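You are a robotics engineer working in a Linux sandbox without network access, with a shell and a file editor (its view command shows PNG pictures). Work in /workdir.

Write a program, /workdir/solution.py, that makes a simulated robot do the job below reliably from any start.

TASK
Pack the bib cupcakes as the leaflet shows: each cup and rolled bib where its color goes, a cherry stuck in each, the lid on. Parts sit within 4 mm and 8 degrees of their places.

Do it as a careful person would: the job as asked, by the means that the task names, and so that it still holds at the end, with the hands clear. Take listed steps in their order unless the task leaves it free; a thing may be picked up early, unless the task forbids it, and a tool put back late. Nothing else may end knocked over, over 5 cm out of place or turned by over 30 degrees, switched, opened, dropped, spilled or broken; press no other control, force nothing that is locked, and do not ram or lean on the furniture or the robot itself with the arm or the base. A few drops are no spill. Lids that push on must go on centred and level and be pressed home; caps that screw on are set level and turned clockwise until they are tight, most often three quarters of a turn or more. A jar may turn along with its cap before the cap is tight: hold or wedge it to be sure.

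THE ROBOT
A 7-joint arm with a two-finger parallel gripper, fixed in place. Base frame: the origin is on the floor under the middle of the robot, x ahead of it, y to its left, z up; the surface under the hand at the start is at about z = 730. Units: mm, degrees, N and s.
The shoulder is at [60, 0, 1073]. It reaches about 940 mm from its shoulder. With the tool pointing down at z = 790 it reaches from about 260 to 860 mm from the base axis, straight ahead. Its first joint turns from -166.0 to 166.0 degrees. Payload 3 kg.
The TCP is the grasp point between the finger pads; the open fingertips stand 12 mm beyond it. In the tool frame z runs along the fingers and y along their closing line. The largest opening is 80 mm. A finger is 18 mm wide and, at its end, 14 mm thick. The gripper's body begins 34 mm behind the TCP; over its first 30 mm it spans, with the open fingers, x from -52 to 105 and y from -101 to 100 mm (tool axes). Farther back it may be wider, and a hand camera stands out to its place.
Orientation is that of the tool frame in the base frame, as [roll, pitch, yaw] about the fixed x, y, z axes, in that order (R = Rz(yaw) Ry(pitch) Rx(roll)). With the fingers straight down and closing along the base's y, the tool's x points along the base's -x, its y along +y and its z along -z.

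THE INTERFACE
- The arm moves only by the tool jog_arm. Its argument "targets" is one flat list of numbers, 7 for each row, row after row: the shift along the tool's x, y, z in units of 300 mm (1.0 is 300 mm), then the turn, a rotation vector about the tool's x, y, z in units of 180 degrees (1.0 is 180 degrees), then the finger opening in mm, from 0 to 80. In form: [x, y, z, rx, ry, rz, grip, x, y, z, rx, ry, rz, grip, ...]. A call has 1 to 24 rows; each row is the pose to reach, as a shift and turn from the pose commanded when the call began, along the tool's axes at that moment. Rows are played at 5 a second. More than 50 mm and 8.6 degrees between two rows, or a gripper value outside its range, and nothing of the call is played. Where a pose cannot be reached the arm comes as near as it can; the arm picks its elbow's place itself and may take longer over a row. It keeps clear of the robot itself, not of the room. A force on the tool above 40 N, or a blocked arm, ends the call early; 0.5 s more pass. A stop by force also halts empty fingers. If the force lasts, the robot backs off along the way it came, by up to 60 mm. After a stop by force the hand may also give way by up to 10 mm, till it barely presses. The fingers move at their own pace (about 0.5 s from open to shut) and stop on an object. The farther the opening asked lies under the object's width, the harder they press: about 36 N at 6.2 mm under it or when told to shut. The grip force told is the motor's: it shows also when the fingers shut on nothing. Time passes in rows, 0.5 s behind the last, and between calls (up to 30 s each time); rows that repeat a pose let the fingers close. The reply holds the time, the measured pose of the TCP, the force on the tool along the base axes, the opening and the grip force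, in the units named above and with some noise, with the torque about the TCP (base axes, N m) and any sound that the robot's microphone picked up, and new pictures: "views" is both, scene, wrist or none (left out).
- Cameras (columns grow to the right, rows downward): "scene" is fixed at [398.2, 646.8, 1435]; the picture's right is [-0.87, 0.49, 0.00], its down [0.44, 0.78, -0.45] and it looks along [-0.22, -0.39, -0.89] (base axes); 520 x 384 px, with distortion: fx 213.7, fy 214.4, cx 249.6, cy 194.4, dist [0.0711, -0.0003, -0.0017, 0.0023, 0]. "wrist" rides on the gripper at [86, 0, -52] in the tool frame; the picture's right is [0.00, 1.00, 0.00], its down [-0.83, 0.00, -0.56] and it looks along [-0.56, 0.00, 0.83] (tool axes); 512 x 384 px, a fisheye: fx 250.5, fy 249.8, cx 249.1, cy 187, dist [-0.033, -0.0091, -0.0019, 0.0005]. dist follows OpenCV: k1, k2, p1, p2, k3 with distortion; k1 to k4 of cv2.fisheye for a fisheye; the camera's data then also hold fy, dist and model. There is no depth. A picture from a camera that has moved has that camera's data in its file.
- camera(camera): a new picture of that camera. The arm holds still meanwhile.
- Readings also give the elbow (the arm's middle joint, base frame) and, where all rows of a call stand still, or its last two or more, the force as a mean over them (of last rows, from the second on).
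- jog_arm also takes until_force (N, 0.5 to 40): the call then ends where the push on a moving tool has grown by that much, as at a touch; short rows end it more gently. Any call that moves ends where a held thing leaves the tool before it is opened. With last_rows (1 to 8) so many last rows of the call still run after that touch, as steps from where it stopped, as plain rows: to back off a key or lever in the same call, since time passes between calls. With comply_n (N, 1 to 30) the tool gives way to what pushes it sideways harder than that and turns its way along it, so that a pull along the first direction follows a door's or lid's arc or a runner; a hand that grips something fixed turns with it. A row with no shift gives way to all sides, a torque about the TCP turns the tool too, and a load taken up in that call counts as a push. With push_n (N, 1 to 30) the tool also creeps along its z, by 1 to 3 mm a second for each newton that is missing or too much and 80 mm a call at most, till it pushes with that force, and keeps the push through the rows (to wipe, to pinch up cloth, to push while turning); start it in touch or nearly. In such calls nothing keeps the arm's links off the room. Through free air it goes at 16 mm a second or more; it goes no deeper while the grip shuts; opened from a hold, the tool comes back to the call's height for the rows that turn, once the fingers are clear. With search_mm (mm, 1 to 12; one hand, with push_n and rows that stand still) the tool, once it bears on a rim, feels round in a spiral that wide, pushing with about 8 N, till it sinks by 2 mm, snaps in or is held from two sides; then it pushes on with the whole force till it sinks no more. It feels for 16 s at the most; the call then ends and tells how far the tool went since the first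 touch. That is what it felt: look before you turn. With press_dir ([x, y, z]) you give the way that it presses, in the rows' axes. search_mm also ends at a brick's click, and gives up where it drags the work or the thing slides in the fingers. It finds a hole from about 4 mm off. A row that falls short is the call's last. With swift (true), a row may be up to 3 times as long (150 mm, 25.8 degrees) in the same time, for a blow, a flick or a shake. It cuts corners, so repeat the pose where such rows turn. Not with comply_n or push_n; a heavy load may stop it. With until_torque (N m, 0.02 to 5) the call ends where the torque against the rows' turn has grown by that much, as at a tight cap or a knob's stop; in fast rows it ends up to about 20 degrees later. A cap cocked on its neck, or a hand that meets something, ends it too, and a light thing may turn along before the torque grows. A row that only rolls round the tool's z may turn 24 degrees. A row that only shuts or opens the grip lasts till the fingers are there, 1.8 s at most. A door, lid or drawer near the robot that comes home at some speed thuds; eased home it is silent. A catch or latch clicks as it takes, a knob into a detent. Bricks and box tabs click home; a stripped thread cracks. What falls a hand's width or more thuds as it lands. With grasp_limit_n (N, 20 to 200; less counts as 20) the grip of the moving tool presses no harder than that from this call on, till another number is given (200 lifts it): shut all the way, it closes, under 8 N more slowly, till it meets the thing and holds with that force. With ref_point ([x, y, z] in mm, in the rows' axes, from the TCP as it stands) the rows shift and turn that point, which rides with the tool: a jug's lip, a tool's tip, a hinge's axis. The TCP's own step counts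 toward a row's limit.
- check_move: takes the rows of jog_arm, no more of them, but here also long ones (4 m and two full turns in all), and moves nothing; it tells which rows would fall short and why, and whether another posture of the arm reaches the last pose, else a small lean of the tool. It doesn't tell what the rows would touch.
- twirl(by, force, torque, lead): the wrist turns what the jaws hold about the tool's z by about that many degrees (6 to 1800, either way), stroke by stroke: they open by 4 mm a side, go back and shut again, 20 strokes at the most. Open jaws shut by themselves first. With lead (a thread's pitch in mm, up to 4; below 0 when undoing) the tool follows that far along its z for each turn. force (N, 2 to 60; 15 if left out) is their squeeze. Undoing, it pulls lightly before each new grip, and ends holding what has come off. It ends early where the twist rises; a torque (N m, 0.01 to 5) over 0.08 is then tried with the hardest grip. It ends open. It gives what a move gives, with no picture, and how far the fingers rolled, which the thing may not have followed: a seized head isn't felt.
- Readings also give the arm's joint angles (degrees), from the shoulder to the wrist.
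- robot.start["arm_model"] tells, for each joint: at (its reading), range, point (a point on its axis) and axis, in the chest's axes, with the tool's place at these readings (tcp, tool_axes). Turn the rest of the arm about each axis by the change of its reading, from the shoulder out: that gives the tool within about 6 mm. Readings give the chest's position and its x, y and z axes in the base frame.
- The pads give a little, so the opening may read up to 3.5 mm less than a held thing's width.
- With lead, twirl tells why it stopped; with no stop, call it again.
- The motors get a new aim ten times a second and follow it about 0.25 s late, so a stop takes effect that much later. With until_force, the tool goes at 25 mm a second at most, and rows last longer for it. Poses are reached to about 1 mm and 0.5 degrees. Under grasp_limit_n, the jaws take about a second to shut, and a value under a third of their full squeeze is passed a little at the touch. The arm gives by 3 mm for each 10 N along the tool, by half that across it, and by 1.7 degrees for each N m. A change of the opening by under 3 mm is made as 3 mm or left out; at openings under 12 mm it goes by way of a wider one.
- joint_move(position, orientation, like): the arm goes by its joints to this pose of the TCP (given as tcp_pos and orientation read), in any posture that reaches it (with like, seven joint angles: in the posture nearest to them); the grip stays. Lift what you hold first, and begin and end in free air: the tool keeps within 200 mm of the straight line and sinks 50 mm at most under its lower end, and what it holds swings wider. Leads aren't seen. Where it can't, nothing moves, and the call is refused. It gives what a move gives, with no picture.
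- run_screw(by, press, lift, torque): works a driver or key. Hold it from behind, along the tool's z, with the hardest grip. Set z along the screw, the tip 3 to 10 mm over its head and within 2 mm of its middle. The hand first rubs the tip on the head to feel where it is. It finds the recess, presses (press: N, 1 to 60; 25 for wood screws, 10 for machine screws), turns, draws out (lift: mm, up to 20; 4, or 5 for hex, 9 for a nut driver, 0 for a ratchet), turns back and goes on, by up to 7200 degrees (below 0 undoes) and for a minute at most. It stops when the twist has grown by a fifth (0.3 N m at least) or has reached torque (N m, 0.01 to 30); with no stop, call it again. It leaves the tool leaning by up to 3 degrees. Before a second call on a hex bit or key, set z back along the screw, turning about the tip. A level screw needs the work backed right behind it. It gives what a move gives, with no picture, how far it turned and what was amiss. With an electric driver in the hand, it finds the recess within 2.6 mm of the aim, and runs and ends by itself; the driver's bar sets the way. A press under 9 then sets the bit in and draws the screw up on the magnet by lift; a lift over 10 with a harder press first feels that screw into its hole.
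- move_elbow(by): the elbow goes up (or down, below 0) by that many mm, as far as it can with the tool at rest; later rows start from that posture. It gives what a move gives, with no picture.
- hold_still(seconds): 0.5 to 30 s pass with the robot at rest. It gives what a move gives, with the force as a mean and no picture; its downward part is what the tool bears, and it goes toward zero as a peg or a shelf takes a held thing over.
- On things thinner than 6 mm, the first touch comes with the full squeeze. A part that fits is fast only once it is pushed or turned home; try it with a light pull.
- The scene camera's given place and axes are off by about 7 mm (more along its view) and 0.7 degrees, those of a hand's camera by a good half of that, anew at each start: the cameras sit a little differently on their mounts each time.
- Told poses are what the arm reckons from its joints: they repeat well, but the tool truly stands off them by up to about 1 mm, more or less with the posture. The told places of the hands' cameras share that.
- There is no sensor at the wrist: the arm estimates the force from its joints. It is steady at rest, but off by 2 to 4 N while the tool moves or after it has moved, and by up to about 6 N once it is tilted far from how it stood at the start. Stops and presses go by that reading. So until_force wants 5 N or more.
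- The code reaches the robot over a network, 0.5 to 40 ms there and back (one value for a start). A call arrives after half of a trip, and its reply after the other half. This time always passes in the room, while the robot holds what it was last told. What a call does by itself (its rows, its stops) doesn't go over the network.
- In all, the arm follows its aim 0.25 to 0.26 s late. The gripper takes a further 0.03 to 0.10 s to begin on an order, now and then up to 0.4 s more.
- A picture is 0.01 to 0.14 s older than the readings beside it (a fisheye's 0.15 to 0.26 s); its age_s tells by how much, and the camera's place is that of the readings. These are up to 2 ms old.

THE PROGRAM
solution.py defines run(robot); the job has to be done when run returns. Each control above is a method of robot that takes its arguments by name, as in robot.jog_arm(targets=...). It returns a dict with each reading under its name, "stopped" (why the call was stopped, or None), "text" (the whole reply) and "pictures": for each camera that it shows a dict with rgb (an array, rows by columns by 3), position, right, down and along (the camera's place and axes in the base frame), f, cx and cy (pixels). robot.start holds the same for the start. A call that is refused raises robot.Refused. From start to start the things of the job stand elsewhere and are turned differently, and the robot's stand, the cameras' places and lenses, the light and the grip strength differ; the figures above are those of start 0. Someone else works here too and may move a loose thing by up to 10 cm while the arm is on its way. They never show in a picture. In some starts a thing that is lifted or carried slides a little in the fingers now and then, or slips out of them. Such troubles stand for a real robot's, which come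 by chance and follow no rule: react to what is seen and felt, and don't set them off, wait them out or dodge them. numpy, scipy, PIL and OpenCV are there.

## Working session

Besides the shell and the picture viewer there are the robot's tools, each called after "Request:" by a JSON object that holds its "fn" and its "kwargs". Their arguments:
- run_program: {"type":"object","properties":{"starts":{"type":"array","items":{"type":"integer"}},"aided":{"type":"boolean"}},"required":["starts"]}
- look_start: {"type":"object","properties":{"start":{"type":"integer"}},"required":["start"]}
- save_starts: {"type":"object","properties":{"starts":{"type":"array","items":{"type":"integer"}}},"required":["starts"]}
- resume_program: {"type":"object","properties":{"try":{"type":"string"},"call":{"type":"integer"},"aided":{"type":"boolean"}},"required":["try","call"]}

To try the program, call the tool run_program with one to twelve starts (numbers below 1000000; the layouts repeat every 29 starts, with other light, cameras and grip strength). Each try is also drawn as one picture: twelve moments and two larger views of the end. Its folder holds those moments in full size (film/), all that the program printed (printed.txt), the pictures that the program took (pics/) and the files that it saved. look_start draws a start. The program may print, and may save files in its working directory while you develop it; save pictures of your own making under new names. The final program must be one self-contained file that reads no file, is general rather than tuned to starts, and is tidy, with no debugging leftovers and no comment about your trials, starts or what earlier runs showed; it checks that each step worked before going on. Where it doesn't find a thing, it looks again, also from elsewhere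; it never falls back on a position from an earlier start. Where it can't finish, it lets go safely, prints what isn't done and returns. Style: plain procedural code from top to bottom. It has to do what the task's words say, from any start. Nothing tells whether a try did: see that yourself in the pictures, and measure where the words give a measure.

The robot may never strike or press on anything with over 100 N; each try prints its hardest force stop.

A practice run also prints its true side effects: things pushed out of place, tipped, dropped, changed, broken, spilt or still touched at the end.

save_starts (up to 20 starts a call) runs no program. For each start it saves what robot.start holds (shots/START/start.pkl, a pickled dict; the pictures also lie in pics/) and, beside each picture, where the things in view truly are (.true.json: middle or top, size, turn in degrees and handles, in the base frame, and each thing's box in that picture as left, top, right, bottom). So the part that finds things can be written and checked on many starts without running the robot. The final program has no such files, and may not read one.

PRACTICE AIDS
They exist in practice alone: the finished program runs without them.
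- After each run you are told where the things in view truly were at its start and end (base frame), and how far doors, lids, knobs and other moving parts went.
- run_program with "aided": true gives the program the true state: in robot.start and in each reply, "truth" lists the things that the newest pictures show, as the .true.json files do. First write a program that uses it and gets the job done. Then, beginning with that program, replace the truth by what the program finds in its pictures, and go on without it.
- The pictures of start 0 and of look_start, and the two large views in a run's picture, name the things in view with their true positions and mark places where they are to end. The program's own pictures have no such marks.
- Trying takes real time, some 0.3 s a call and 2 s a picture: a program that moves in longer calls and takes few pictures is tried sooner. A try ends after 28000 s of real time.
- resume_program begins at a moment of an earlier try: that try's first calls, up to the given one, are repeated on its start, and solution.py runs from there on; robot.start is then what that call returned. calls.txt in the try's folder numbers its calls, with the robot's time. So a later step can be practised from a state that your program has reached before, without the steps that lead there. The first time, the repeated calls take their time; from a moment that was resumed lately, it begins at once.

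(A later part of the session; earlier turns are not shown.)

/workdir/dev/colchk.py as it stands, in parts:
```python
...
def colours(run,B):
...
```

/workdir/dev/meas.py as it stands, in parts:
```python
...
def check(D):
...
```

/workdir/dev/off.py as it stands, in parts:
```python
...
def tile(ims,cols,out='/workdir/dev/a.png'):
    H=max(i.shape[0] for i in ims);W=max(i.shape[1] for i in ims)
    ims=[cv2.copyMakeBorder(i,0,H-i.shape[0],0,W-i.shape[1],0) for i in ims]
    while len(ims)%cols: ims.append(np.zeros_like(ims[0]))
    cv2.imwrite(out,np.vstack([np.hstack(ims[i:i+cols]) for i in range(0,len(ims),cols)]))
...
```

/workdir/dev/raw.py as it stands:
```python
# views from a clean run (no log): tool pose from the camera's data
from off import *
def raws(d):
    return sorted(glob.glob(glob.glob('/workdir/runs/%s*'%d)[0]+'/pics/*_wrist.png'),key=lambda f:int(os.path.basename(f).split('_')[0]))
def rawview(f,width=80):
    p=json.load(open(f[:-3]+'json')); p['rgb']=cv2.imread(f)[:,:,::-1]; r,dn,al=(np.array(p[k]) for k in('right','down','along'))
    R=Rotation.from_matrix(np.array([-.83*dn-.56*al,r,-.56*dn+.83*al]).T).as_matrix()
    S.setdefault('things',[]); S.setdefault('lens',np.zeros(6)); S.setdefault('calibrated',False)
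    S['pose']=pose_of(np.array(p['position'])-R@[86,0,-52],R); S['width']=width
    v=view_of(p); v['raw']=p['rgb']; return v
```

Request:
{"fn": "run_program", "kwargs": {"starts": [280,281,282,283,284,285,286,287,288,289,290,291], "aided": false}}

```text
start 280: the program ran to its end; ended at 641 s after 321 calls; force stops 0; side effects: none; picture: runs/044_start280/film.png
truly, at the start (base frame, mm): cupcake box middle [712.0, 94.0, 748.0], turned -169.0 degrees; card insert middle [568.0, 388.0, 759.0], turned -91.0 degrees; clear lid middle [761.0, 384.0, 783.0], turned -91.0 degrees; baking cup middle [525.0, -95.0, 754.0], turned -129.0 degrees; rolled bib middle [730.0, -196.0, 763.0], turned -90.0 degrees; baking cup middle [542.0, -278.0, 754.0], turned -90.0 degrees; rolled bib middle [719.0, -290.0, 763.0], turned -55.0 degrees; felt cherry pick middle [813.0, -168.0, 757.0], turned -90.0 degrees; baking cup middle [643.0, -157.0, 754.0], turned -73.0 degrees; rolled bib middle [516.0, -209.0, 763.0], turned -178.0 degrees; felt cherry pick middle [573.0, -215.0, 741.0], turned 49.0 degrees; baking cup middle [730.0, -113.0, 754.0], turned -90.0 degrees; rolled bib middle [636.0, -279.0, 763.0], turned 120.0 degrees; felt cherry pick middle [812.0, -284.0, 757.0], turned -90.0 degrees; lid tray middle [667.0, 386.0, 736.0], turned -91.0 degrees
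truly, at the end (base frame, mm): cupcake box middle [712.0, 93.0, 748.0], turned -169.0 degrees; card insert middle [712.0, 93.0, 758.0], turned -169.0 degrees; clear lid middle [712.0, 93.0, 800.0], turned -79.0 degrees; baking cup middle [664.0, 126.0, 753.0], turned -166.0 degrees; rolled bib middle [759.0, 62.0, 765.0], turned -95.0 degrees; felt cherry pick middle [664.0, 126.0, 791.0], turned -92.0 degrees; baking cup middle [744.0, 141.0, 753.0], turned -111.0 degrees; rolled bib middle [679.0, 45.0, 765.0], turned -58.0 degrees; baking cup middle [680.0, 46.0, 753.0], turned -59.0 degrees; rolled bib middle [743.0, 141.0, 765.0], turned 179.0 degrees; felt cherry pick middle [680.0, 44.0, 791.0], turned 146.0 degrees; baking cup middle [760.0, 61.0, 753.0], turned -122.0 degrees; rolled bib middle [665.0, 127.0, 765.0], turned 116.0 degrees; felt cherry pick middle [758.0, 61.0, 791.0], turned -94.0 degrees; bib tray middle [677.0, -196.0, 739.0], turned -90.0 degrees; lid tray middle [667.0, 386.0, 736.0], turned -91.0 degrees
The box is packed.

start 281: the program ran to its end; ended at 657 s after 324 calls; force stops 0; side effects: none; picture: runs/044_start281/film.png
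truly, at the start (base frame, mm): cupcake box middle [407.0, 495.0, 748.0], turned -34.0 degrees; card insert middle [140.0, 605.0, 759.0], turned -51.0 degrees; clear lid middle [290.0, 726.0, 783.0], turned -51.0 degrees; baking cup middle [446.0, 255.0, 754.0], turned -50.0 degrees; rolled bib middle [716.0, 250.0, 763.0], turned 137.0 degrees; felt cherry pick middle [599.0, 421.0, 744.0], turned 26.0 degrees; baking cup middle [554.0, 129.0, 754.0], turned -50.0 degrees; rolled bib middle [496.0, 328.0, 763.0], turned -108.0 degrees; felt cherry pick middle [672.0, 362.0, 741.0], turned 30.0 degrees; baking cup middle [535.0, 265.0, 754.0], turned -140.0 degrees; rolled bib middle [500.0, 192.0, 763.0], turned 90.0 degrees; felt cherry pick middle [726.0, 345.0, 757.0], turned -50.0 degrees; baking cup middle [612.0, 331.0, 754.0], turned -77.0 degrees; rolled bib middle [639.0, 225.0, 763.0], turned -89.0 degrees; felt cherry pick middle [763.0, 301.0, 757.0], turned -50.0 degrees; bib tray middle [603.0, 280.0, 739.0], turned -50.0 degrees
truly, at the end (base frame, mm): cupcake box middle [407.0, 494.0, 748.0], turned -34.0 degrees; card insert middle [406.0, 494.0, 758.0], turned -34.0 degrees; clear lid middle [407.0, 495.0, 800.0], turned -34.0 degrees; baking cup middle [394.0, 551.0, 753.0], turned 38.0 degrees; rolled bib middle [393.0, 551.0, 765.0], turned 132.0 degrees; felt cherry pick middle [394.0, 551.0, 791.0], turned -80.0 degrees; baking cup middle [462.0, 504.0, 753.0], turned -80.0 degrees; rolled bib middle [462.0, 505.0, 765.0], turned -79.0 degrees; felt cherry pick middle [462.0, 506.0, 791.0], turned -171.0 degrees; baking cup middle [350.0, 484.0, 753.0], turned -148.0 degrees; rolled bib middle [349.0, 485.0, 765.0], turned 87.0 degrees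; felt cherry pick middle [349.0, 484.0, 791.0], turned -55.0 degrees; baking cup middle [416.0, 439.0, 753.0], turned 25.0 degrees; rolled bib middle [415.0, 439.0, 765.0], turned -92.0 degrees; felt cherry pick middle [415.0, 438.0, 791.0], turned -55.0 degrees; lid tray middle [217.0, 667.0, 736.0], turned -51.0 degrees
Trouble: the white cup is not where it was.
The box is packed.

start 282: the program ran to its end; ended at 902 s after 418 calls; force stops 0; side effects: none; picture: runs/044_start282/film.png
truly, at the start (base frame, mm): cupcake box middle [368.0, 540.0, 748.0], turned 114.0 degrees; card insert middle [19.0, 727.0, 757.0], turned 48.0 degrees; clear lid middle [209.0, 805.0, 783.0], turned -38.0 degrees; baking cup middle [401.0, 306.0, 754.0], turned -45.0 degrees; rolled bib middle [593.0, 380.0, 763.0], turned -45.0 degrees; baking cup middle [518.0, 189.0, 754.0], turned -45.0 degrees; rolled bib middle [467.0, 373.0, 763.0], turned 25.0 degrees; felt cherry pick middle [654.0, 289.0, 741.0], turned 107.0 degrees; baking cup middle [526.0, 314.0, 754.0], turned -45.0 degrees; rolled bib middle [460.0, 247.0, 763.0], turned 95.0 degrees; baking cup middle [534.0, 439.0, 754.0], turned -45.0 degrees; rolled bib middle [578.0, 234.0, 763.0], turned -16.0 degrees; felt cherry pick middle [652.0, 363.0, 741.0], turned -139.0 degrees
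truly, at the end (base frame, mm): cupcake box middle [368.0, 539.0, 748.0], turned 114.0 degrees; card insert middle [369.0, 539.0, 758.0], turned 115.0 degrees; clear lid middle [369.0, 539.0, 800.0], turned -65.0 degrees; baking cup middle [349.0, 485.0, 753.0], turned -48.0 degrees; rolled bib middle [348.0, 485.0, 765.0], turned -49.0 degrees; felt cherry pick middle [347.0, 484.0, 791.0], turned -157.0 degrees; baking cup middle [316.0, 559.0, 753.0], turned -51.0 degrees; rolled bib middle [315.0, 558.0, 765.0], turned 23.0 degrees; felt cherry pick middle [316.0, 558.0, 791.0], turned -18.0 degrees; baking cup middle [423.0, 519.0, 753.0], turned -51.0 degrees; rolled bib middle [423.0, 517.0, 765.0], turned 88.0 degrees; felt cherry pick middle [389.0, 594.0, 791.0], turned 98.0 degrees; baking cup middle [389.0, 594.0, 753.0], turned 9.0 degrees; rolled bib middle [388.0, 594.0, 765.0], turned -17.0 degrees; felt cherry pick middle [423.0, 517.0, 791.0], turned -140.0 degrees; bib tray middle [555.0, 343.0, 739.0], turned -45.0 degrees
Trouble: the yellow bib has moved.
The box is packed.

start 283: the program ran to its end; ended at 649 s after 332 calls; force stops 0; side effects: none; picture: runs/044_start283/film.png
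truly, at the start (base frame, mm): cupcake box middle [357.0, 578.0, 748.0], turned 115.0 degrees; card insert middle [100.0, 693.0, 759.0], turned -45.0 degrees; clear lid middle [238.0, 829.0, 783.0], turned -45.0 degrees; baking cup middle [436.0, 342.0, 754.0], turned -45.0 degrees; rolled bib middle [628.0, 416.0, 763.0], turned -45.0 degrees; felt cherry pick middle [625.0, 535.0, 757.0], turned -45.0 degrees; baking cup middle [560.0, 205.0, 754.0], turned 107.0 degrees; rolled bib middle [503.0, 408.0, 763.0], turned 25.0 degrees; felt cherry pick middle [666.0, 494.0, 757.0], turned -45.0 degrees; baking cup middle [561.0, 349.0, 754.0], turned -45.0 degrees; rolled bib middle [495.0, 283.0, 763.0], turned 95.0 degrees; felt cherry pick middle [707.0, 453.0, 757.0], turned -45.0 degrees; baking cup middle [574.0, 499.0, 754.0], turned 59.0 degrees; rolled bib middle [654.0, 337.0, 763.0], turned 114.0 degrees; felt cherry pick middle [686.0, 389.0, 741.0], turned 38.0 degrees; lid tray middle [171.0, 763.0, 736.0], turned -45.0 degrees
truly, at the end (base frame, mm): cupcake box middle [357.0, 578.0, 748.0], turned 115.0 degrees; card insert middle [357.0, 578.0, 758.0], turned -64.0 degrees; clear lid middle [357.0, 578.0, 800.0], turned -65.0 degrees; baking cup middle [375.0, 633.0, 753.0], turned 4.0 degrees; rolled bib middle [336.0, 524.0, 765.0], turned -35.0 degrees; felt cherry pick middle [336.0, 523.0, 791.0], turned -45.0 degrees; baking cup middle [409.0, 559.0, 753.0], turned 41.0 degrees; rolled bib middle [302.0, 598.0, 765.0], turned 29.0 degrees; felt cherry pick middle [375.0, 633.0, 791.0], turned -49.0 degrees; baking cup middle [303.0, 598.0, 753.0], turned -50.0 degrees; rolled bib middle [410.0, 559.0, 765.0], turned 93.0 degrees;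 felt cherry pick middle [411.0, 558.0, 791.0], turned -46.0 degrees; baking cup middle [337.0, 524.0, 753.0], turned 48.0 degrees; rolled bib middle [375.0, 634.0, 765.0], turned 110.0 degrees; felt cherry pick middle [303.0, 598.0, 791.0], turned -84.0 degrees; bib tray middle [590.0, 378.0, 739.0], turned -45.0 degrees
Trouble: the arm stopped: stopped in row 4: the held thing left the tool; the commanded pose is now the measured one.
The box is packed.

start 284: the program ran to its end; ended at 723 s after 357 calls; force stops 0; side effects: none; picture: runs/044_start284/film.png
truly, at the start (base frame, mm): cupcake box middle [488.0, 506.0, 748.0], turned -150.0 degrees; card insert middle [233.0, 582.0, 757.0], turned 49.0 degrees; clear lid middle [323.0, 750.0, 783.0], turned -45.0 degrees; baking cup middle [542.0, 235.0, 754.0], turned -45.0 degrees; rolled bib middle [734.0, 310.0, 763.0], turned -45.0 degrees; felt cherry pick middle [731.0, 429.0, 757.0], turned -45.0 degrees; baking cup middle [660.0, 118.0, 754.0], turned -45.0 degrees; rolled bib middle [609.0, 302.0, 763.0], turned 25.0 degrees; baking cup middle [668.0, 243.0, 754.0], turned -45.0 degrees; rolled bib middle [619.0, 182.0, 763.0], turned -20.0 degrees; baking cup middle [675.0, 368.0, 754.0], turned -45.0 degrees; rolled bib middle [723.0, 170.0, 763.0], turned -24.0 degrees; felt cherry pick middle [771.0, 227.0, 741.0], turned -158.0 degrees
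truly, at the end (base frame, mm): cupcake box middle [488.0, 506.0, 748.0], turned -151.0 degrees; card insert middle [488.0, 506.0, 758.0], turned 29.0 degrees; clear lid middle [489.0, 506.0, 800.0], turned -61.0 degrees; baking cup middle [433.0, 522.0, 753.0], turned -48.0 degrees; rolled bib middle [544.0, 490.0, 765.0], turned -46.0 degrees; felt cherry pick middle [431.0, 523.0, 791.0], turned -47.0 degrees; baking cup middle [504.0, 562.0, 753.0], turned -47.0 degrees; rolled bib middle [472.0, 451.0, 765.0], turned 23.0 degrees; felt cherry pick middle [473.0, 450.0, 791.0], turned -167.0 degrees; baking cup middle [474.0, 451.0, 753.0], turned -32.0 degrees; rolled bib middle [503.0, 561.0, 765.0], turned -19.0 degrees; felt cherry pick middle [503.0, 561.0, 791.0], turned -47.0 degrees; baking cup middle [545.0, 490.0, 753.0], turned -47.0 degrees; rolled bib middle [431.0, 522.0, 765.0], turned -26.0 degrees; felt cherry pick middle [544.0, 489.0, 791.0], turned -165.0 degrees; lid tray middle [257.0, 684.0, 736.0], turned -45.0 degrees
Trouble: the grip on the white cup failed.
The box is packed.

start 285: the program ran to its end; ended at 666 s after 334 calls; force stops 0; side effects: none; picture: runs/044_start285/film.png
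truly, at the start (base frame, mm): cupcake box middle [370.0, 614.0, 748.0], turned -173.0 degrees; card insert middle [74.0, 725.0, 759.0], turned -49.0 degrees; clear lid middle [220.0, 851.0, 783.0], turned -49.0 degrees; baking cup middle [389.0, 373.0, 754.0], turned 26.0 degrees; rolled bib middle [593.0, 451.0, 763.0], turned -45.0 degrees; felt cherry pick middle [590.0, 570.0, 757.0], turned -45.0 degrees; baking cup middle [518.0, 260.0, 754.0], turned -45.0 degrees; rolled bib middle [467.0, 443.0, 763.0], turned 25.0 degrees; felt cherry pick middle [647.0, 396.0, 741.0], turned 50.0 degrees; baking cup middle [526.0, 385.0, 754.0], turned -45.0 degrees; rolled bib middle [460.0, 318.0, 763.0], turned 95.0 degrees; felt cherry pick middle [672.0, 488.0, 757.0], turned -45.0 degrees; baking cup middle [534.0, 510.0, 754.0], turned -45.0 degrees; rolled bib middle [585.0, 326.0, 763.0], turned 165.0 degrees; felt cherry pick middle [713.0, 447.0, 757.0], turned -45.0 degrees
truly, at the end (base frame, mm): cupcake box middle [371.0, 615.0, 748.0], turned -173.0 degrees; card insert middle [371.0, 615.0, 758.0], turned 7.0 degrees; clear lid middle [370.0, 616.0, 800.0], turned -83.0 degrees; baking cup middle [325.0, 651.0, 753.0], turned -25.0 degrees; rolled bib middle [415.0, 579.0, 765.0], turned -40.0 degrees; felt cherry pick middle [415.0, 578.0, 791.0], turned -37.0 degrees; baking cup middle [336.0, 570.0, 753.0], turned -8.0 degrees; rolled bib middle [335.0, 570.0, 765.0], turned 18.0 degrees; felt cherry pick middle [335.0, 570.0, 791.0], turned -156.0 degrees; baking cup middle [406.0, 661.0, 753.0], turned -111.0 degrees; rolled bib middle [405.0, 661.0, 765.0], turned 119.0 degrees; felt cherry pick middle [326.0, 650.0, 791.0], turned -37.0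 degrees; baking cup middle [416.0, 580.0, 753.0], turned -57.0 degrees; rolled bib middle [325.0, 651.0, 765.0], turned 157.0 degrees; felt cherry pick middle [405.0, 662.0, 791.0], turned -38.0 degrees; bib tray middle [555.0, 414.0, 739.0], turned -45.0 degrees
Trouble: the white cup is not where it was.
The box is packed.

start 286: the program ran to its end; ended at 700 s after 330 calls; force stops 0; side effects: none; picture: runs/044_start286/film.png
truly, at the start (base frame, mm): cupcake box middle [484.0, 499.0, 748.0], turned -157.0 degrees; card insert middle [214.0, 606.0, 759.0], turned -48.0 degrees; clear lid middle [357.0, 735.0, 783.0], turned -48.0 degrees; baking cup middle [535.0, 238.0, 754.0], turned -46.0 degrees; rolled bib middle [745.0, 302.0, 763.0], turned 62.0 degrees; felt cherry pick middle [816.0, 268.0, 741.0], turned -20.0 degrees; baking cup middle [646.0, 93.0, 754.0], turned 161.0 degrees; rolled bib middle [602.0, 304.0, 763.0], turned 24.0 degrees; baking cup middle [660.0, 244.0, 754.0], turned -46.0 degrees; rolled bib middle [605.0, 195.0, 763.0], turned 69.0 degrees; felt cherry pick middle [807.0, 346.0, 757.0], turned -46.0 degrees; baking cup middle [666.0, 348.0, 754.0], turned -31.0 degrees; rolled bib middle [706.0, 150.0, 763.0], turned -24.0 degrees; felt cherry pick middle [711.0, 398.0, 741.0], turned 58.0 degrees; bib tray middle [689.0, 273.0, 739.0], turned -46.0 degrees
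truly, at the end (base frame, mm): cupcake box middle [485.0, 499.0, 748.0], turned -157.0 degrees; card insert middle [485.0, 500.0, 758.0], turned 23.0 degrees; clear lid middle [485.0, 499.0, 800.0], turned -66.0 degrees; baking cup middle [432.0, 521.0, 753.0], turned -96.0 degrees; rolled bib middle [539.0, 479.0, 765.0], turned 56.0 degrees; felt cherry pick middle [538.0, 479.0, 791.0], turned 90.0 degrees; baking cup middle [506.0, 554.0, 753.0], turned 121.0 degrees; rolled bib middle [463.0, 447.0, 765.0], turned 19.0 degrees; felt cherry pick middle [506.0, 553.0, 791.0], turned -54.0 degrees; baking cup middle [464.0, 446.0, 753.0], turned -36.0 degrees; rolled bib middle [505.0, 553.0, 765.0], turned 61.0 degrees; felt cherry pick middle [432.0, 522.0, 791.0], turned -21.0 degrees; baking cup middle [538.0, 480.0, 753.0], turned -26.0 degrees; rolled bib middle [431.0, 521.0, 765.0], turned -29.0 degrees; felt cherry pick middle [463.0, 446.0, 791.0], turned 177.0 degrees; lid tray middle [287.0, 672.0, 736.0], turned -48.0 degrees
The box is packed.

start 287: the program ran to its end; ended at 633 s after 315 calls; force stops 0; side effects: none; picture: runs/044_start287/film.png
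truly, at the start (base frame, mm): cupcake box middle [374.0, 534.0, 748.0], turned 52.0 degrees; card insert middle [110.0, 704.0, 759.0], turned -50.0 degrees; clear lid middle [259.0, 827.0, 783.0], turned -50.0 degrees; baking cup middle [430.0, 325.0, 754.0], turned -45.0 degrees; rolled bib middle [680.0, 311.0, 763.0], turned 137.0 degrees; felt cherry pick middle [598.0, 371.0, 741.0], turned 69.0 degrees; baking cup middle [504.0, 259.0, 754.0], turned -35.0 degrees; rolled bib middle [482.0, 409.0, 763.0], turned -22.0 degrees; felt cherry pick middle [659.0, 481.0, 757.0], turned -45.0 degrees; baking cup middle [556.0, 334.0, 754.0], turned -45.0 degrees; rolled bib middle [620.0, 273.0, 763.0], turned -162.0 degrees; felt cherry pick middle [701.0, 440.0, 757.0], turned -45.0 degrees; baking cup middle [586.0, 458.0, 754.0], turned -3.0 degrees; rolled bib middle [665.0, 396.0, 763.0], turned 176.0 degrees; felt cherry pick middle [742.0, 399.0, 757.0], turned -45.0 degrees
truly, at the end (base frame, mm): cupcake box middle [373.0, 533.0, 748.0], turned 53.0 degrees; card insert middle [373.0, 533.0, 758.0], turned -127.0 degrees; clear lid middle [373.0, 533.0, 800.0], turned 53.0 degrees; baking cup middle [430.0, 542.0, 753.0], turned -54.0 degrees; rolled bib middle [317.0, 524.0, 765.0], turned 130.0 degrees; felt cherry pick middle [365.0, 589.0, 791.0], turned -143.0 degrees; baking cup middle [366.0, 591.0, 753.0], turned 47.0 degrees; rolled bib middle [365.0, 590.0, 765.0], turned -27.0 degrees; felt cherry pick middle [317.0, 524.0, 791.0], turned -51.0 degrees; baking cup middle [381.0, 477.0, 753.0], turned 53.0 degrees; rolled bib middle [380.0, 476.0, 765.0], turned -169.0 degrees; felt cherry pick middle [380.0, 476.0, 791.0], turned -51.0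 degrees; baking cup middle [316.0, 525.0, 753.0], turned -41.0 degrees; rolled bib middle [431.0, 542.0, 765.0], turned -177.0 degrees; felt cherry pick middle [431.0, 543.0, 791.0], turned -51.0 degrees; bib tray middle [584.0, 363.0, 739.0], turned -45.0 degrees
The box is packed.

start 288: the program ran to its end; ended at 885 s after 422 calls; force stops 0; side effects: none; picture: runs/044_start288/film.png
truly, at the start (base frame, mm): cupcake box middle [479.0, 521.0, 748.0], turned -137.0 degrees; card insert middle [249.0, 641.0, 759.0], turned -42.0 degrees; clear lid middle [378.0, 785.0, 783.0], turned -42.0 degrees; baking cup middle [542.0, 306.0, 754.0], turned -45.0 degrees; rolled bib middle [757.0, 366.0, 763.0], turned 135.0 degrees; felt cherry pick middle [731.0, 500.0, 757.0], turned -45.0 degrees; baking cup middle [660.0, 189.0, 754.0], turned -45.0 degrees; rolled bib middle [605.0, 357.0, 763.0], turned -78.0 degrees; felt cherry pick middle [790.0, 306.0, 741.0], turned -99.0 degrees; baking cup middle [668.0, 314.0, 754.0], turned -45.0 degrees; rolled bib middle [612.0, 256.0, 763.0], turned -162.0 degrees; felt cherry pick middle [779.0, 425.0, 741.0], turned -22.0 degrees; baking cup middle [686.0, 455.0, 754.0], turned -85.0 degrees; rolled bib middle [721.0, 240.0, 763.0], turned -37.0 degrees; felt cherry pick middle [835.0, 406.0, 741.0], turned 120.0 degrees; bib tray middle [697.0, 343.0, 739.0], turned -45.0 degrees
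truly, at the end (base frame, mm): cupcake box middle [479.0, 521.0, 748.0], turned -137.0 degrees; card insert middle [479.0, 521.0, 758.0], turned 43.0 degrees; clear lid middle [479.0, 520.0, 800.0], turned -47.0 degrees; baking cup middle [422.0, 523.0, 753.0], turned -91.0 degrees; rolled bib middle [537.0, 520.0, 765.0], turned 136.0 degrees; felt cherry pick middle [482.0, 578.0, 791.0], turned -48.0 degrees; baking cup middle [481.0, 579.0, 753.0], turned -47.0 degrees; rolled bib middle [477.0, 463.0, 765.0], turned -85.0 degrees; felt cherry pick middle [423.0, 523.0, 791.0], turned -112.0 degrees; baking cup middle [478.0, 463.0, 753.0], turned -30.0 degrees; rolled bib middle [481.0, 578.0, 765.0], turned -165.0 degrees; felt cherry pick middle [537.0, 519.0, 791.0], turned -167.0 degrees; baking cup middle [537.0, 519.0, 753.0], turned -91.0 degrees; rolled bib middle [423.0, 523.0, 765.0], turned -38.0 degrees; felt cherry pick middle [477.0, 464.0, 791.0], turned -130.0 degrees; lid tray middle [315.0, 715.0, 736.0], turned -42.0 degrees
Trouble: the arm stopped: stopped in row 4: the held thing left the tool; the commanded pose is now the measured one.
Trouble: the cherry was too far out.
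The box is packed.

start 289: the program ran to its end; ended at 896 s after 421 calls; force stops 0; side effects: none; picture: runs/044_start289/film.png
truly, at the start (base frame, mm): cupcake box middle [485.0, 597.0, 748.0], turned -135.0 degrees; card insert middle [139.0, 717.0, 757.0], turned 64.0 degrees; clear lid middle [332.0, 841.0, 783.0], turned -45.0 degrees; baking cup middle [517.0, 330.0, 754.0], turned -46.0 degrees; rolled bib middle [694.0, 383.0, 763.0], turned 54.0 degrees; felt cherry pick middle [729.0, 322.0, 741.0], turned -126.0 degrees; baking cup middle [633.0, 211.0, 754.0], turned -46.0 degrees; rolled bib middle [584.0, 395.0, 763.0], turned 24.0 degrees; felt cherry pick middle [690.0, 288.0, 741.0], turned -89.0 degrees; baking cup middle [642.0, 336.0, 754.0], turned -46.0 degrees; rolled bib middle [580.0, 296.0, 763.0], turned 129.0 degrees; felt cherry pick middle [743.0, 423.0, 741.0], turned 116.0 degrees; baking cup middle [651.0, 461.0, 754.0], turned -46.0 degrees; rolled bib middle [799.0, 341.0, 763.0], turned -81.0 degrees; felt cherry pick middle [830.0, 397.0, 757.0], turned -46.0 degrees
truly, at the end (base frame, mm): cupcake box middle [485.0, 597.0, 748.0], turned -135.0 degrees; card insert middle [485.0, 597.0, 758.0], turned 45.0 degrees; clear lid middle [485.0, 596.0, 800.0], turned 45.0 degrees; baking cup middle [428.0, 597.0, 753.0], turned -95.0 degrees; rolled bib middle [542.0, 597.0, 765.0], turned 56.0 degrees; felt cherry pick middle [426.0, 596.0, 791.0], turned -121.0 degrees; baking cup middle [486.0, 655.0, 753.0], turned -45.0 degrees; rolled bib middle [484.0, 539.0, 765.0], turned 22.0 degrees; felt cherry pick middle [486.0, 654.0, 791.0], turned 107.0 degrees; baking cup middle [485.0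, 539.0, 753.0], turned 30.0 degrees; rolled bib middle [485.0, 654.0, 765.0], turned 137.0 degrees; felt cherry pick middle [542.0, 597.0, 791.0], turned -179.0 degrees; baking cup middle [543.0, 597.0, 753.0], turned -45.0 degrees; rolled bib middle [427.0, 596.0, 765.0], turned -82.0 degrees; felt cherry pick middle [484.0, 540.0, 791.0], turned -129.0 degrees; bib tray middle [672.0, 365.0, 739.0], turned -46.0 degrees
Trouble: the arm stopped: stopped in row 4: the held thing left the tool; the commanded pose is now the measured one.
Trouble: the arm stopped: stopped in row 9: the held thing left the tool; the commanded pose is now the measured one.
The box is packed.

start 290: the program ran to its end; ended at 665 s after 324 calls; force stops 0; side effects: none; picture: runs/044_start290/film.png
truly, at the start (base frame, mm): cupcake box middle [387.0, 505.0, 748.0], turned 91.0 degrees; card insert middle [129.0, 689.0, 759.0], turned -44.0 degrees; clear lid middle [262.0, 828.0, 783.0], turned -44.0 degrees; baking cup middle [472.0, 306.0, 754.0], turned -45.0 degrees; rolled bib middle [663.0, 380.0, 763.0], turned -45.0 degrees; felt cherry pick middle [661.0, 500.0, 757.0], turned -45.0 degrees; baking cup middle [596.0, 185.0, 754.0], turned 56.0 degrees; rolled bib middle [564.0, 380.0, 763.0], turned 27.0 degrees; felt cherry pick middle [750.0, 338.0, 741.0], turned -16.0 degrees; baking cup middle [597.0, 314.0, 754.0], turned -45.0 degrees; rolled bib middle [530.0, 247.0, 763.0], turned 95.0 degrees; felt cherry pick middle [743.0, 418.0, 757.0], turned -45.0 degrees; baking cup middle [605.0, 439.0, 754.0], turned -45.0 degrees; rolled bib middle [681.0, 251.0, 763.0], turned -177.0 degrees; felt cherry pick middle [710.0, 325.0, 741.0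], turned -103.0 degrees; bib tray middle [626.0, 343.0, 739.0], turned -45.0 degrees
truly, at the end (base frame, mm): cupcake box middle [387.0, 505.0, 748.0], turned 92.0 degrees; card insert middle [387.0, 505.0, 758.0], turned -88.0 degrees; clear lid middle [387.0, 505.0, 800.0], turned -88.0 degrees; baking cup middle [426.0, 547.0, 753.0], turned -11.0 degrees; rolled bib middle [347.0, 463.0, 765.0], turned -40.0 degrees; felt cherry pick middle [426.0, 545.0, 791.0], turned -42.0 degrees; baking cup middle [428.0, 465.0, 753.0], turned 177.0 degrees; rolled bib middle [345.0, 544.0, 765.0], turned 33.0 degrees; felt cherry pick middle [345.0, 544.0, 791.0], turned -114.0 degrees; baking cup middle [346.0, 543.0, 753.0], turned -44.0 degrees; rolled bib middle [428.0, 465.0, 765.0], turned 93.0 degrees; felt cherry pick middle [428.0, 464.0, 791.0], turned -43.0 degrees; baking cup middle [348.0, 463.0, 753.0], turned -45.0 degrees; rolled bib middle [426.0, 546.0, 765.0], turned -175.0 degrees; felt cherry pick middle [346.0, 464.0, 791.0], turned -95.0 degrees; bib tray middle [626.0, 343.0, 739.0], turned -45.0 degrees
Trouble: the green bib is not where it was.
The box is packed.

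start 291: the program ran to its end; ended at 853 s after 399 calls; force stops 0; side effects: none; picture: runs/044_start291/film.png
truly, at the start (base frame, mm): cupcake box middle [446.0, 438.0, 748.0], turned 128.0 degrees; card insert middle [110.0, 611.0, 757.0], turned 58.0 degrees; clear lid middle [334.0, 689.0, 783.0], turned -47.0 degrees; baking cup middle [496.0, 207.0, 754.0], turned -47.0 degrees; rolled bib middle [689.0, 276.0, 763.0], turned -47.0 degrees; felt cherry pick middle [690.0, 395.0, 757.0], turned -47.0 degrees; baking cup middle [610.0, 87.0, 754.0], turned -47.0 degrees; rolled bib middle [557.0, 282.0, 763.0], turned 9.0 degrees; felt cherry pick middle [772.0, 271.0, 741.0], turned -176.0 degrees; baking cup middle [619.0, 228.0, 754.0], turned 7.0 degrees; rolled bib middle [550.0, 132.0, 763.0], turned 57.0 degrees; felt cherry pick middle [813.0, 238.0, 744.0], turned -114.0 degrees; baking cup middle [632.0, 336.0, 754.0], turned -47.0 degrees; rolled bib middle [683.0, 168.0, 763.0], turned -102.0 degrees; felt cherry pick middle [755.0, 187.0, 744.0], turned -121.0 degrees; lid tray middle [265.0, 625.0, 736.0], turned -47.0 degrees
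truly, at the end (base frame, mm): cupcake box middle [447.0, 439.0, 748.0], turned 128.0 degrees; card insert middle [447.0, 439.0, 758.0], turned -52.0 degrees; clear lid middle [447.0, 438.0, 800.0], turned -52.0 degrees; baking cup middle [454.0, 497.0, 753.0], turned 34.0 degrees; rolled bib middle [439.0, 383.0, 765.0], turned -54.0 degrees; felt cherry pick middle [503.0, 432.0, 791.0], turned -53.0 degrees; baking cup middle [505.0, 433.0, 753.0], turned -39.0 degrees; rolled bib middle [389.0, 444.0, 765.0], turned 17.0 degrees; felt cherry pick middle [390.0, 445.0, 791.0], turned -172.0 degrees; baking cup middle [390.0, 445.0, 753.0], turned -25.0 degrees; rolled bib middle [504.0, 432.0, 765.0], turned 64.0 degrees; felt cherry pick middle [440.0, 382.0, 791.0], turned -128.0 degrees; baking cup middle [440.0, 383.0, 753.0], turned -50.0 degrees; rolled bib middle [455.0, 496.0, 765.0], turned -108.0 degrees; felt cherry pick middle [454.0, 496.0, 791.0], turned -156.0 degrees; lid tray middle [265.0, 625.0, 736.0], turned -47.0 degrees
The box is packed.
```

```bash
cd /workdir/dev; cp ../solution.py clean_v3.py; rm -rf src_v3; cp -r ../src src_v3; cat > m44.py <<'E'
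from meas import check
D={
280:((712,93,-169),(712,93,-169),(712,93,-79),(664,126,744,141,680,46,760,61),(759,62,679,45,743,141,665,127),(664,126,680,44,758,61)),
281:((407,494,-34),(406,494,-34),(407,495,-34),(394,551,462,504,350,484,416,439),(393,551,462,505,349,485,415,439),(394,551,462,506,349,484,415,438)),
282:((368,539,114),(369,539,115),(369,539,-65),(349,485,316,559,423,519,389,594),(348,485,315,558,423,517,388,594),(347,484,316,558,389,594,423,517)),
283:((357,578,115),(357,578,-64),(357,578,-65),(375,633,409,559,303,598,337,524),(336,524,302,598,410,559,375,634),(336,523,375,633,411,558,303,598)),
284:((488,506,-151),(488,506,29),(489,506,-61),(433,522,504,562,474,451,545,490),(544,490,472,451,503,561,431,522),(431,523,473,450,503,561,544,489)),
285:((371,615,-173),(371,615,7),(370,616,-83),(325,651,336,570,406,661,416,580),(415,579,335,570,405,661,325,651),(415,578,335,570,326,650,405,662)),
286:((485,499,-157),(485,500,23),(485,499,-66),(432,521,506,554,464,446,538,480),(539,479,463,447,505,553,431,521),(538,479,506,553,432,522,463,446)),
287:((373,533,53),(373,533,-127),(373,533,53),(430,542,366,591,381,477,316,525),(317,524,365,590,380,476,431,542),(365,589,317,524,380,476,431,543)),
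288:((479,521,-137),(479,521,43),(479,520,-47),(422,523,481,579,478,463,537,519),(537,520,477,463,481,578,423,523),(482,578,423,523,537,519,477,464)),
289:((485,597,-135),(485,597,45),(485,596,45),(428,597,486,655,485,539,543,597),(542,597,484,539,485,654,427,596),(426,596,486,654,542,597,484,540)),
290:((387,505,92),(387,505,-88),(387,505,-88),(426,547,428,465,346,543,348,463),(347,463,345,544,428,465,426,546),(426,545,345,544,428,464,346,464)),
291:((447,439,128),(447,439,-52),(447,438,-52),(454,497,505,433,390,445,440,383),(439,383,389,444,504,432,455,496),(503,432,390,445,440,382,454,496)),
}
check(D)
from colchk import *
colours('044',{k:v[0] for k,v in D.items()})
ims=[cv2.imread(raws('044_start%d'%n)[-1]) for n in D]; F=raws('044_start280'); ims+=[cv2.imread(f) for f in (F[-9],F[-8],F[-3],F[-2])]
tile(ims,4)
E
python m44.py
```

```text
280 insert 0.0/0 deg lid 0.0/0 deg cups 1.1(4) bibs 2.0(4) cherries 1.5(3)
281 insert 1.0/0 deg lid 1.0/0 deg cups 2.3(4) bibs 3.2(4) cherries 2.9(4)
282 insert 1.0/1 deg lid 1.0/1 deg cups 1.6(4) bibs 2.1(4) cherries 2.1(4)
283 insert 0.0/1 deg lid 0.0/0 deg cups 2.0(4) bibs 2.7(4) cherries 2.0(4)
284 insert 0.0/0 deg lid 1.0/0 deg cups 2.0(4) bibs 2.0(4) cherries 2.3(4)
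285 insert 0.0/0 deg lid 1.4/0 deg cups 1.1(4) bibs 1.5(4) cherries 2.3(4)
286 insert 1.0/0 deg lid 0.0/1 deg cups 2.5(4) bibs 1.7(4) cherries 1.5(4)
287 insert 0.0/0 deg lid 0.0/0 deg cups 1.6(4) bibs 1.6(4) cherries 2.4(4)
288 insert 0.0/0 deg lid 1.0/0 deg cups 1.3(4) bibs 1.3(4) cherries 1.2(4)
289 insert 0.0/0 deg lid 1.0/0 deg cups 1.2(4) bibs 1.2(4) cherries 2.0(4)
290 insert 0.0/0 deg lid 0.0/0 deg cups 1.4(4) bibs 1.3(4) cherries 2.1(4)
291 insert 0.0/0 deg lid 1.0/0 deg cups 1.5(4) bibs 2.3(4) cherries 1.0(4)
280 {'bibs': ['green', 'blue', 'pink', 'yellow'], 'cups': ['brown', 'white', 'white', 'brown']} OK
281 {'bibs': ['green', 'blue', 'pink', 'yellow'], 'cups': ['brown', 'white', 'white', 'brown']} OK
282 {'bibs': ['green', 'blue', 'pink', 'yellow'], 'cups': ['brown', 'white', 'white', 'brown']} OK
283 {'bibs': ['green', 'blue', 'pink', 'yellow'], 'cups': ['brown', 'white', 'white', 'brown']} OK
284 {'bibs': ['green', 'blue', 'pink', 'yellow'], 'cups': ['brown', 'white', 'white', 'brown']} OK
285 {'bibs': ['green', 'blue', 'pink', 'yellow'], 'cups': ['brown', 'white', 'white', 'brown']} OK
286 {'bibs': ['green', 'blue', 'pink', 'yellow'], 'cups': ['brown', 'white', 'white', 'brown']} OK
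287 {'bibs': ['green', 'blue', 'pink', 'yellow'], 'cups': ['brown', 'white', 'white', 'brown']} OK
288 {'bibs': ['green', 'blue', 'pink', 'yellow'], 'cups': ['brown', 'white', 'white', 'brown']} OK
289 {'bibs': ['green', 'blue', 'pink', 'yellow'], 'cups': ['brown', 'white', 'white', 'brown']} OK
290 {'bibs': ['green', 'blue', 'pink', 'yellow'], 'cups': ['brown', 'white', 'white', 'brown']} OK
291 {'bibs': ['green', 'blue', 'pink', 'yellow'], 'cups': ['brown', 'white', 'white', 'brown']} OK
```

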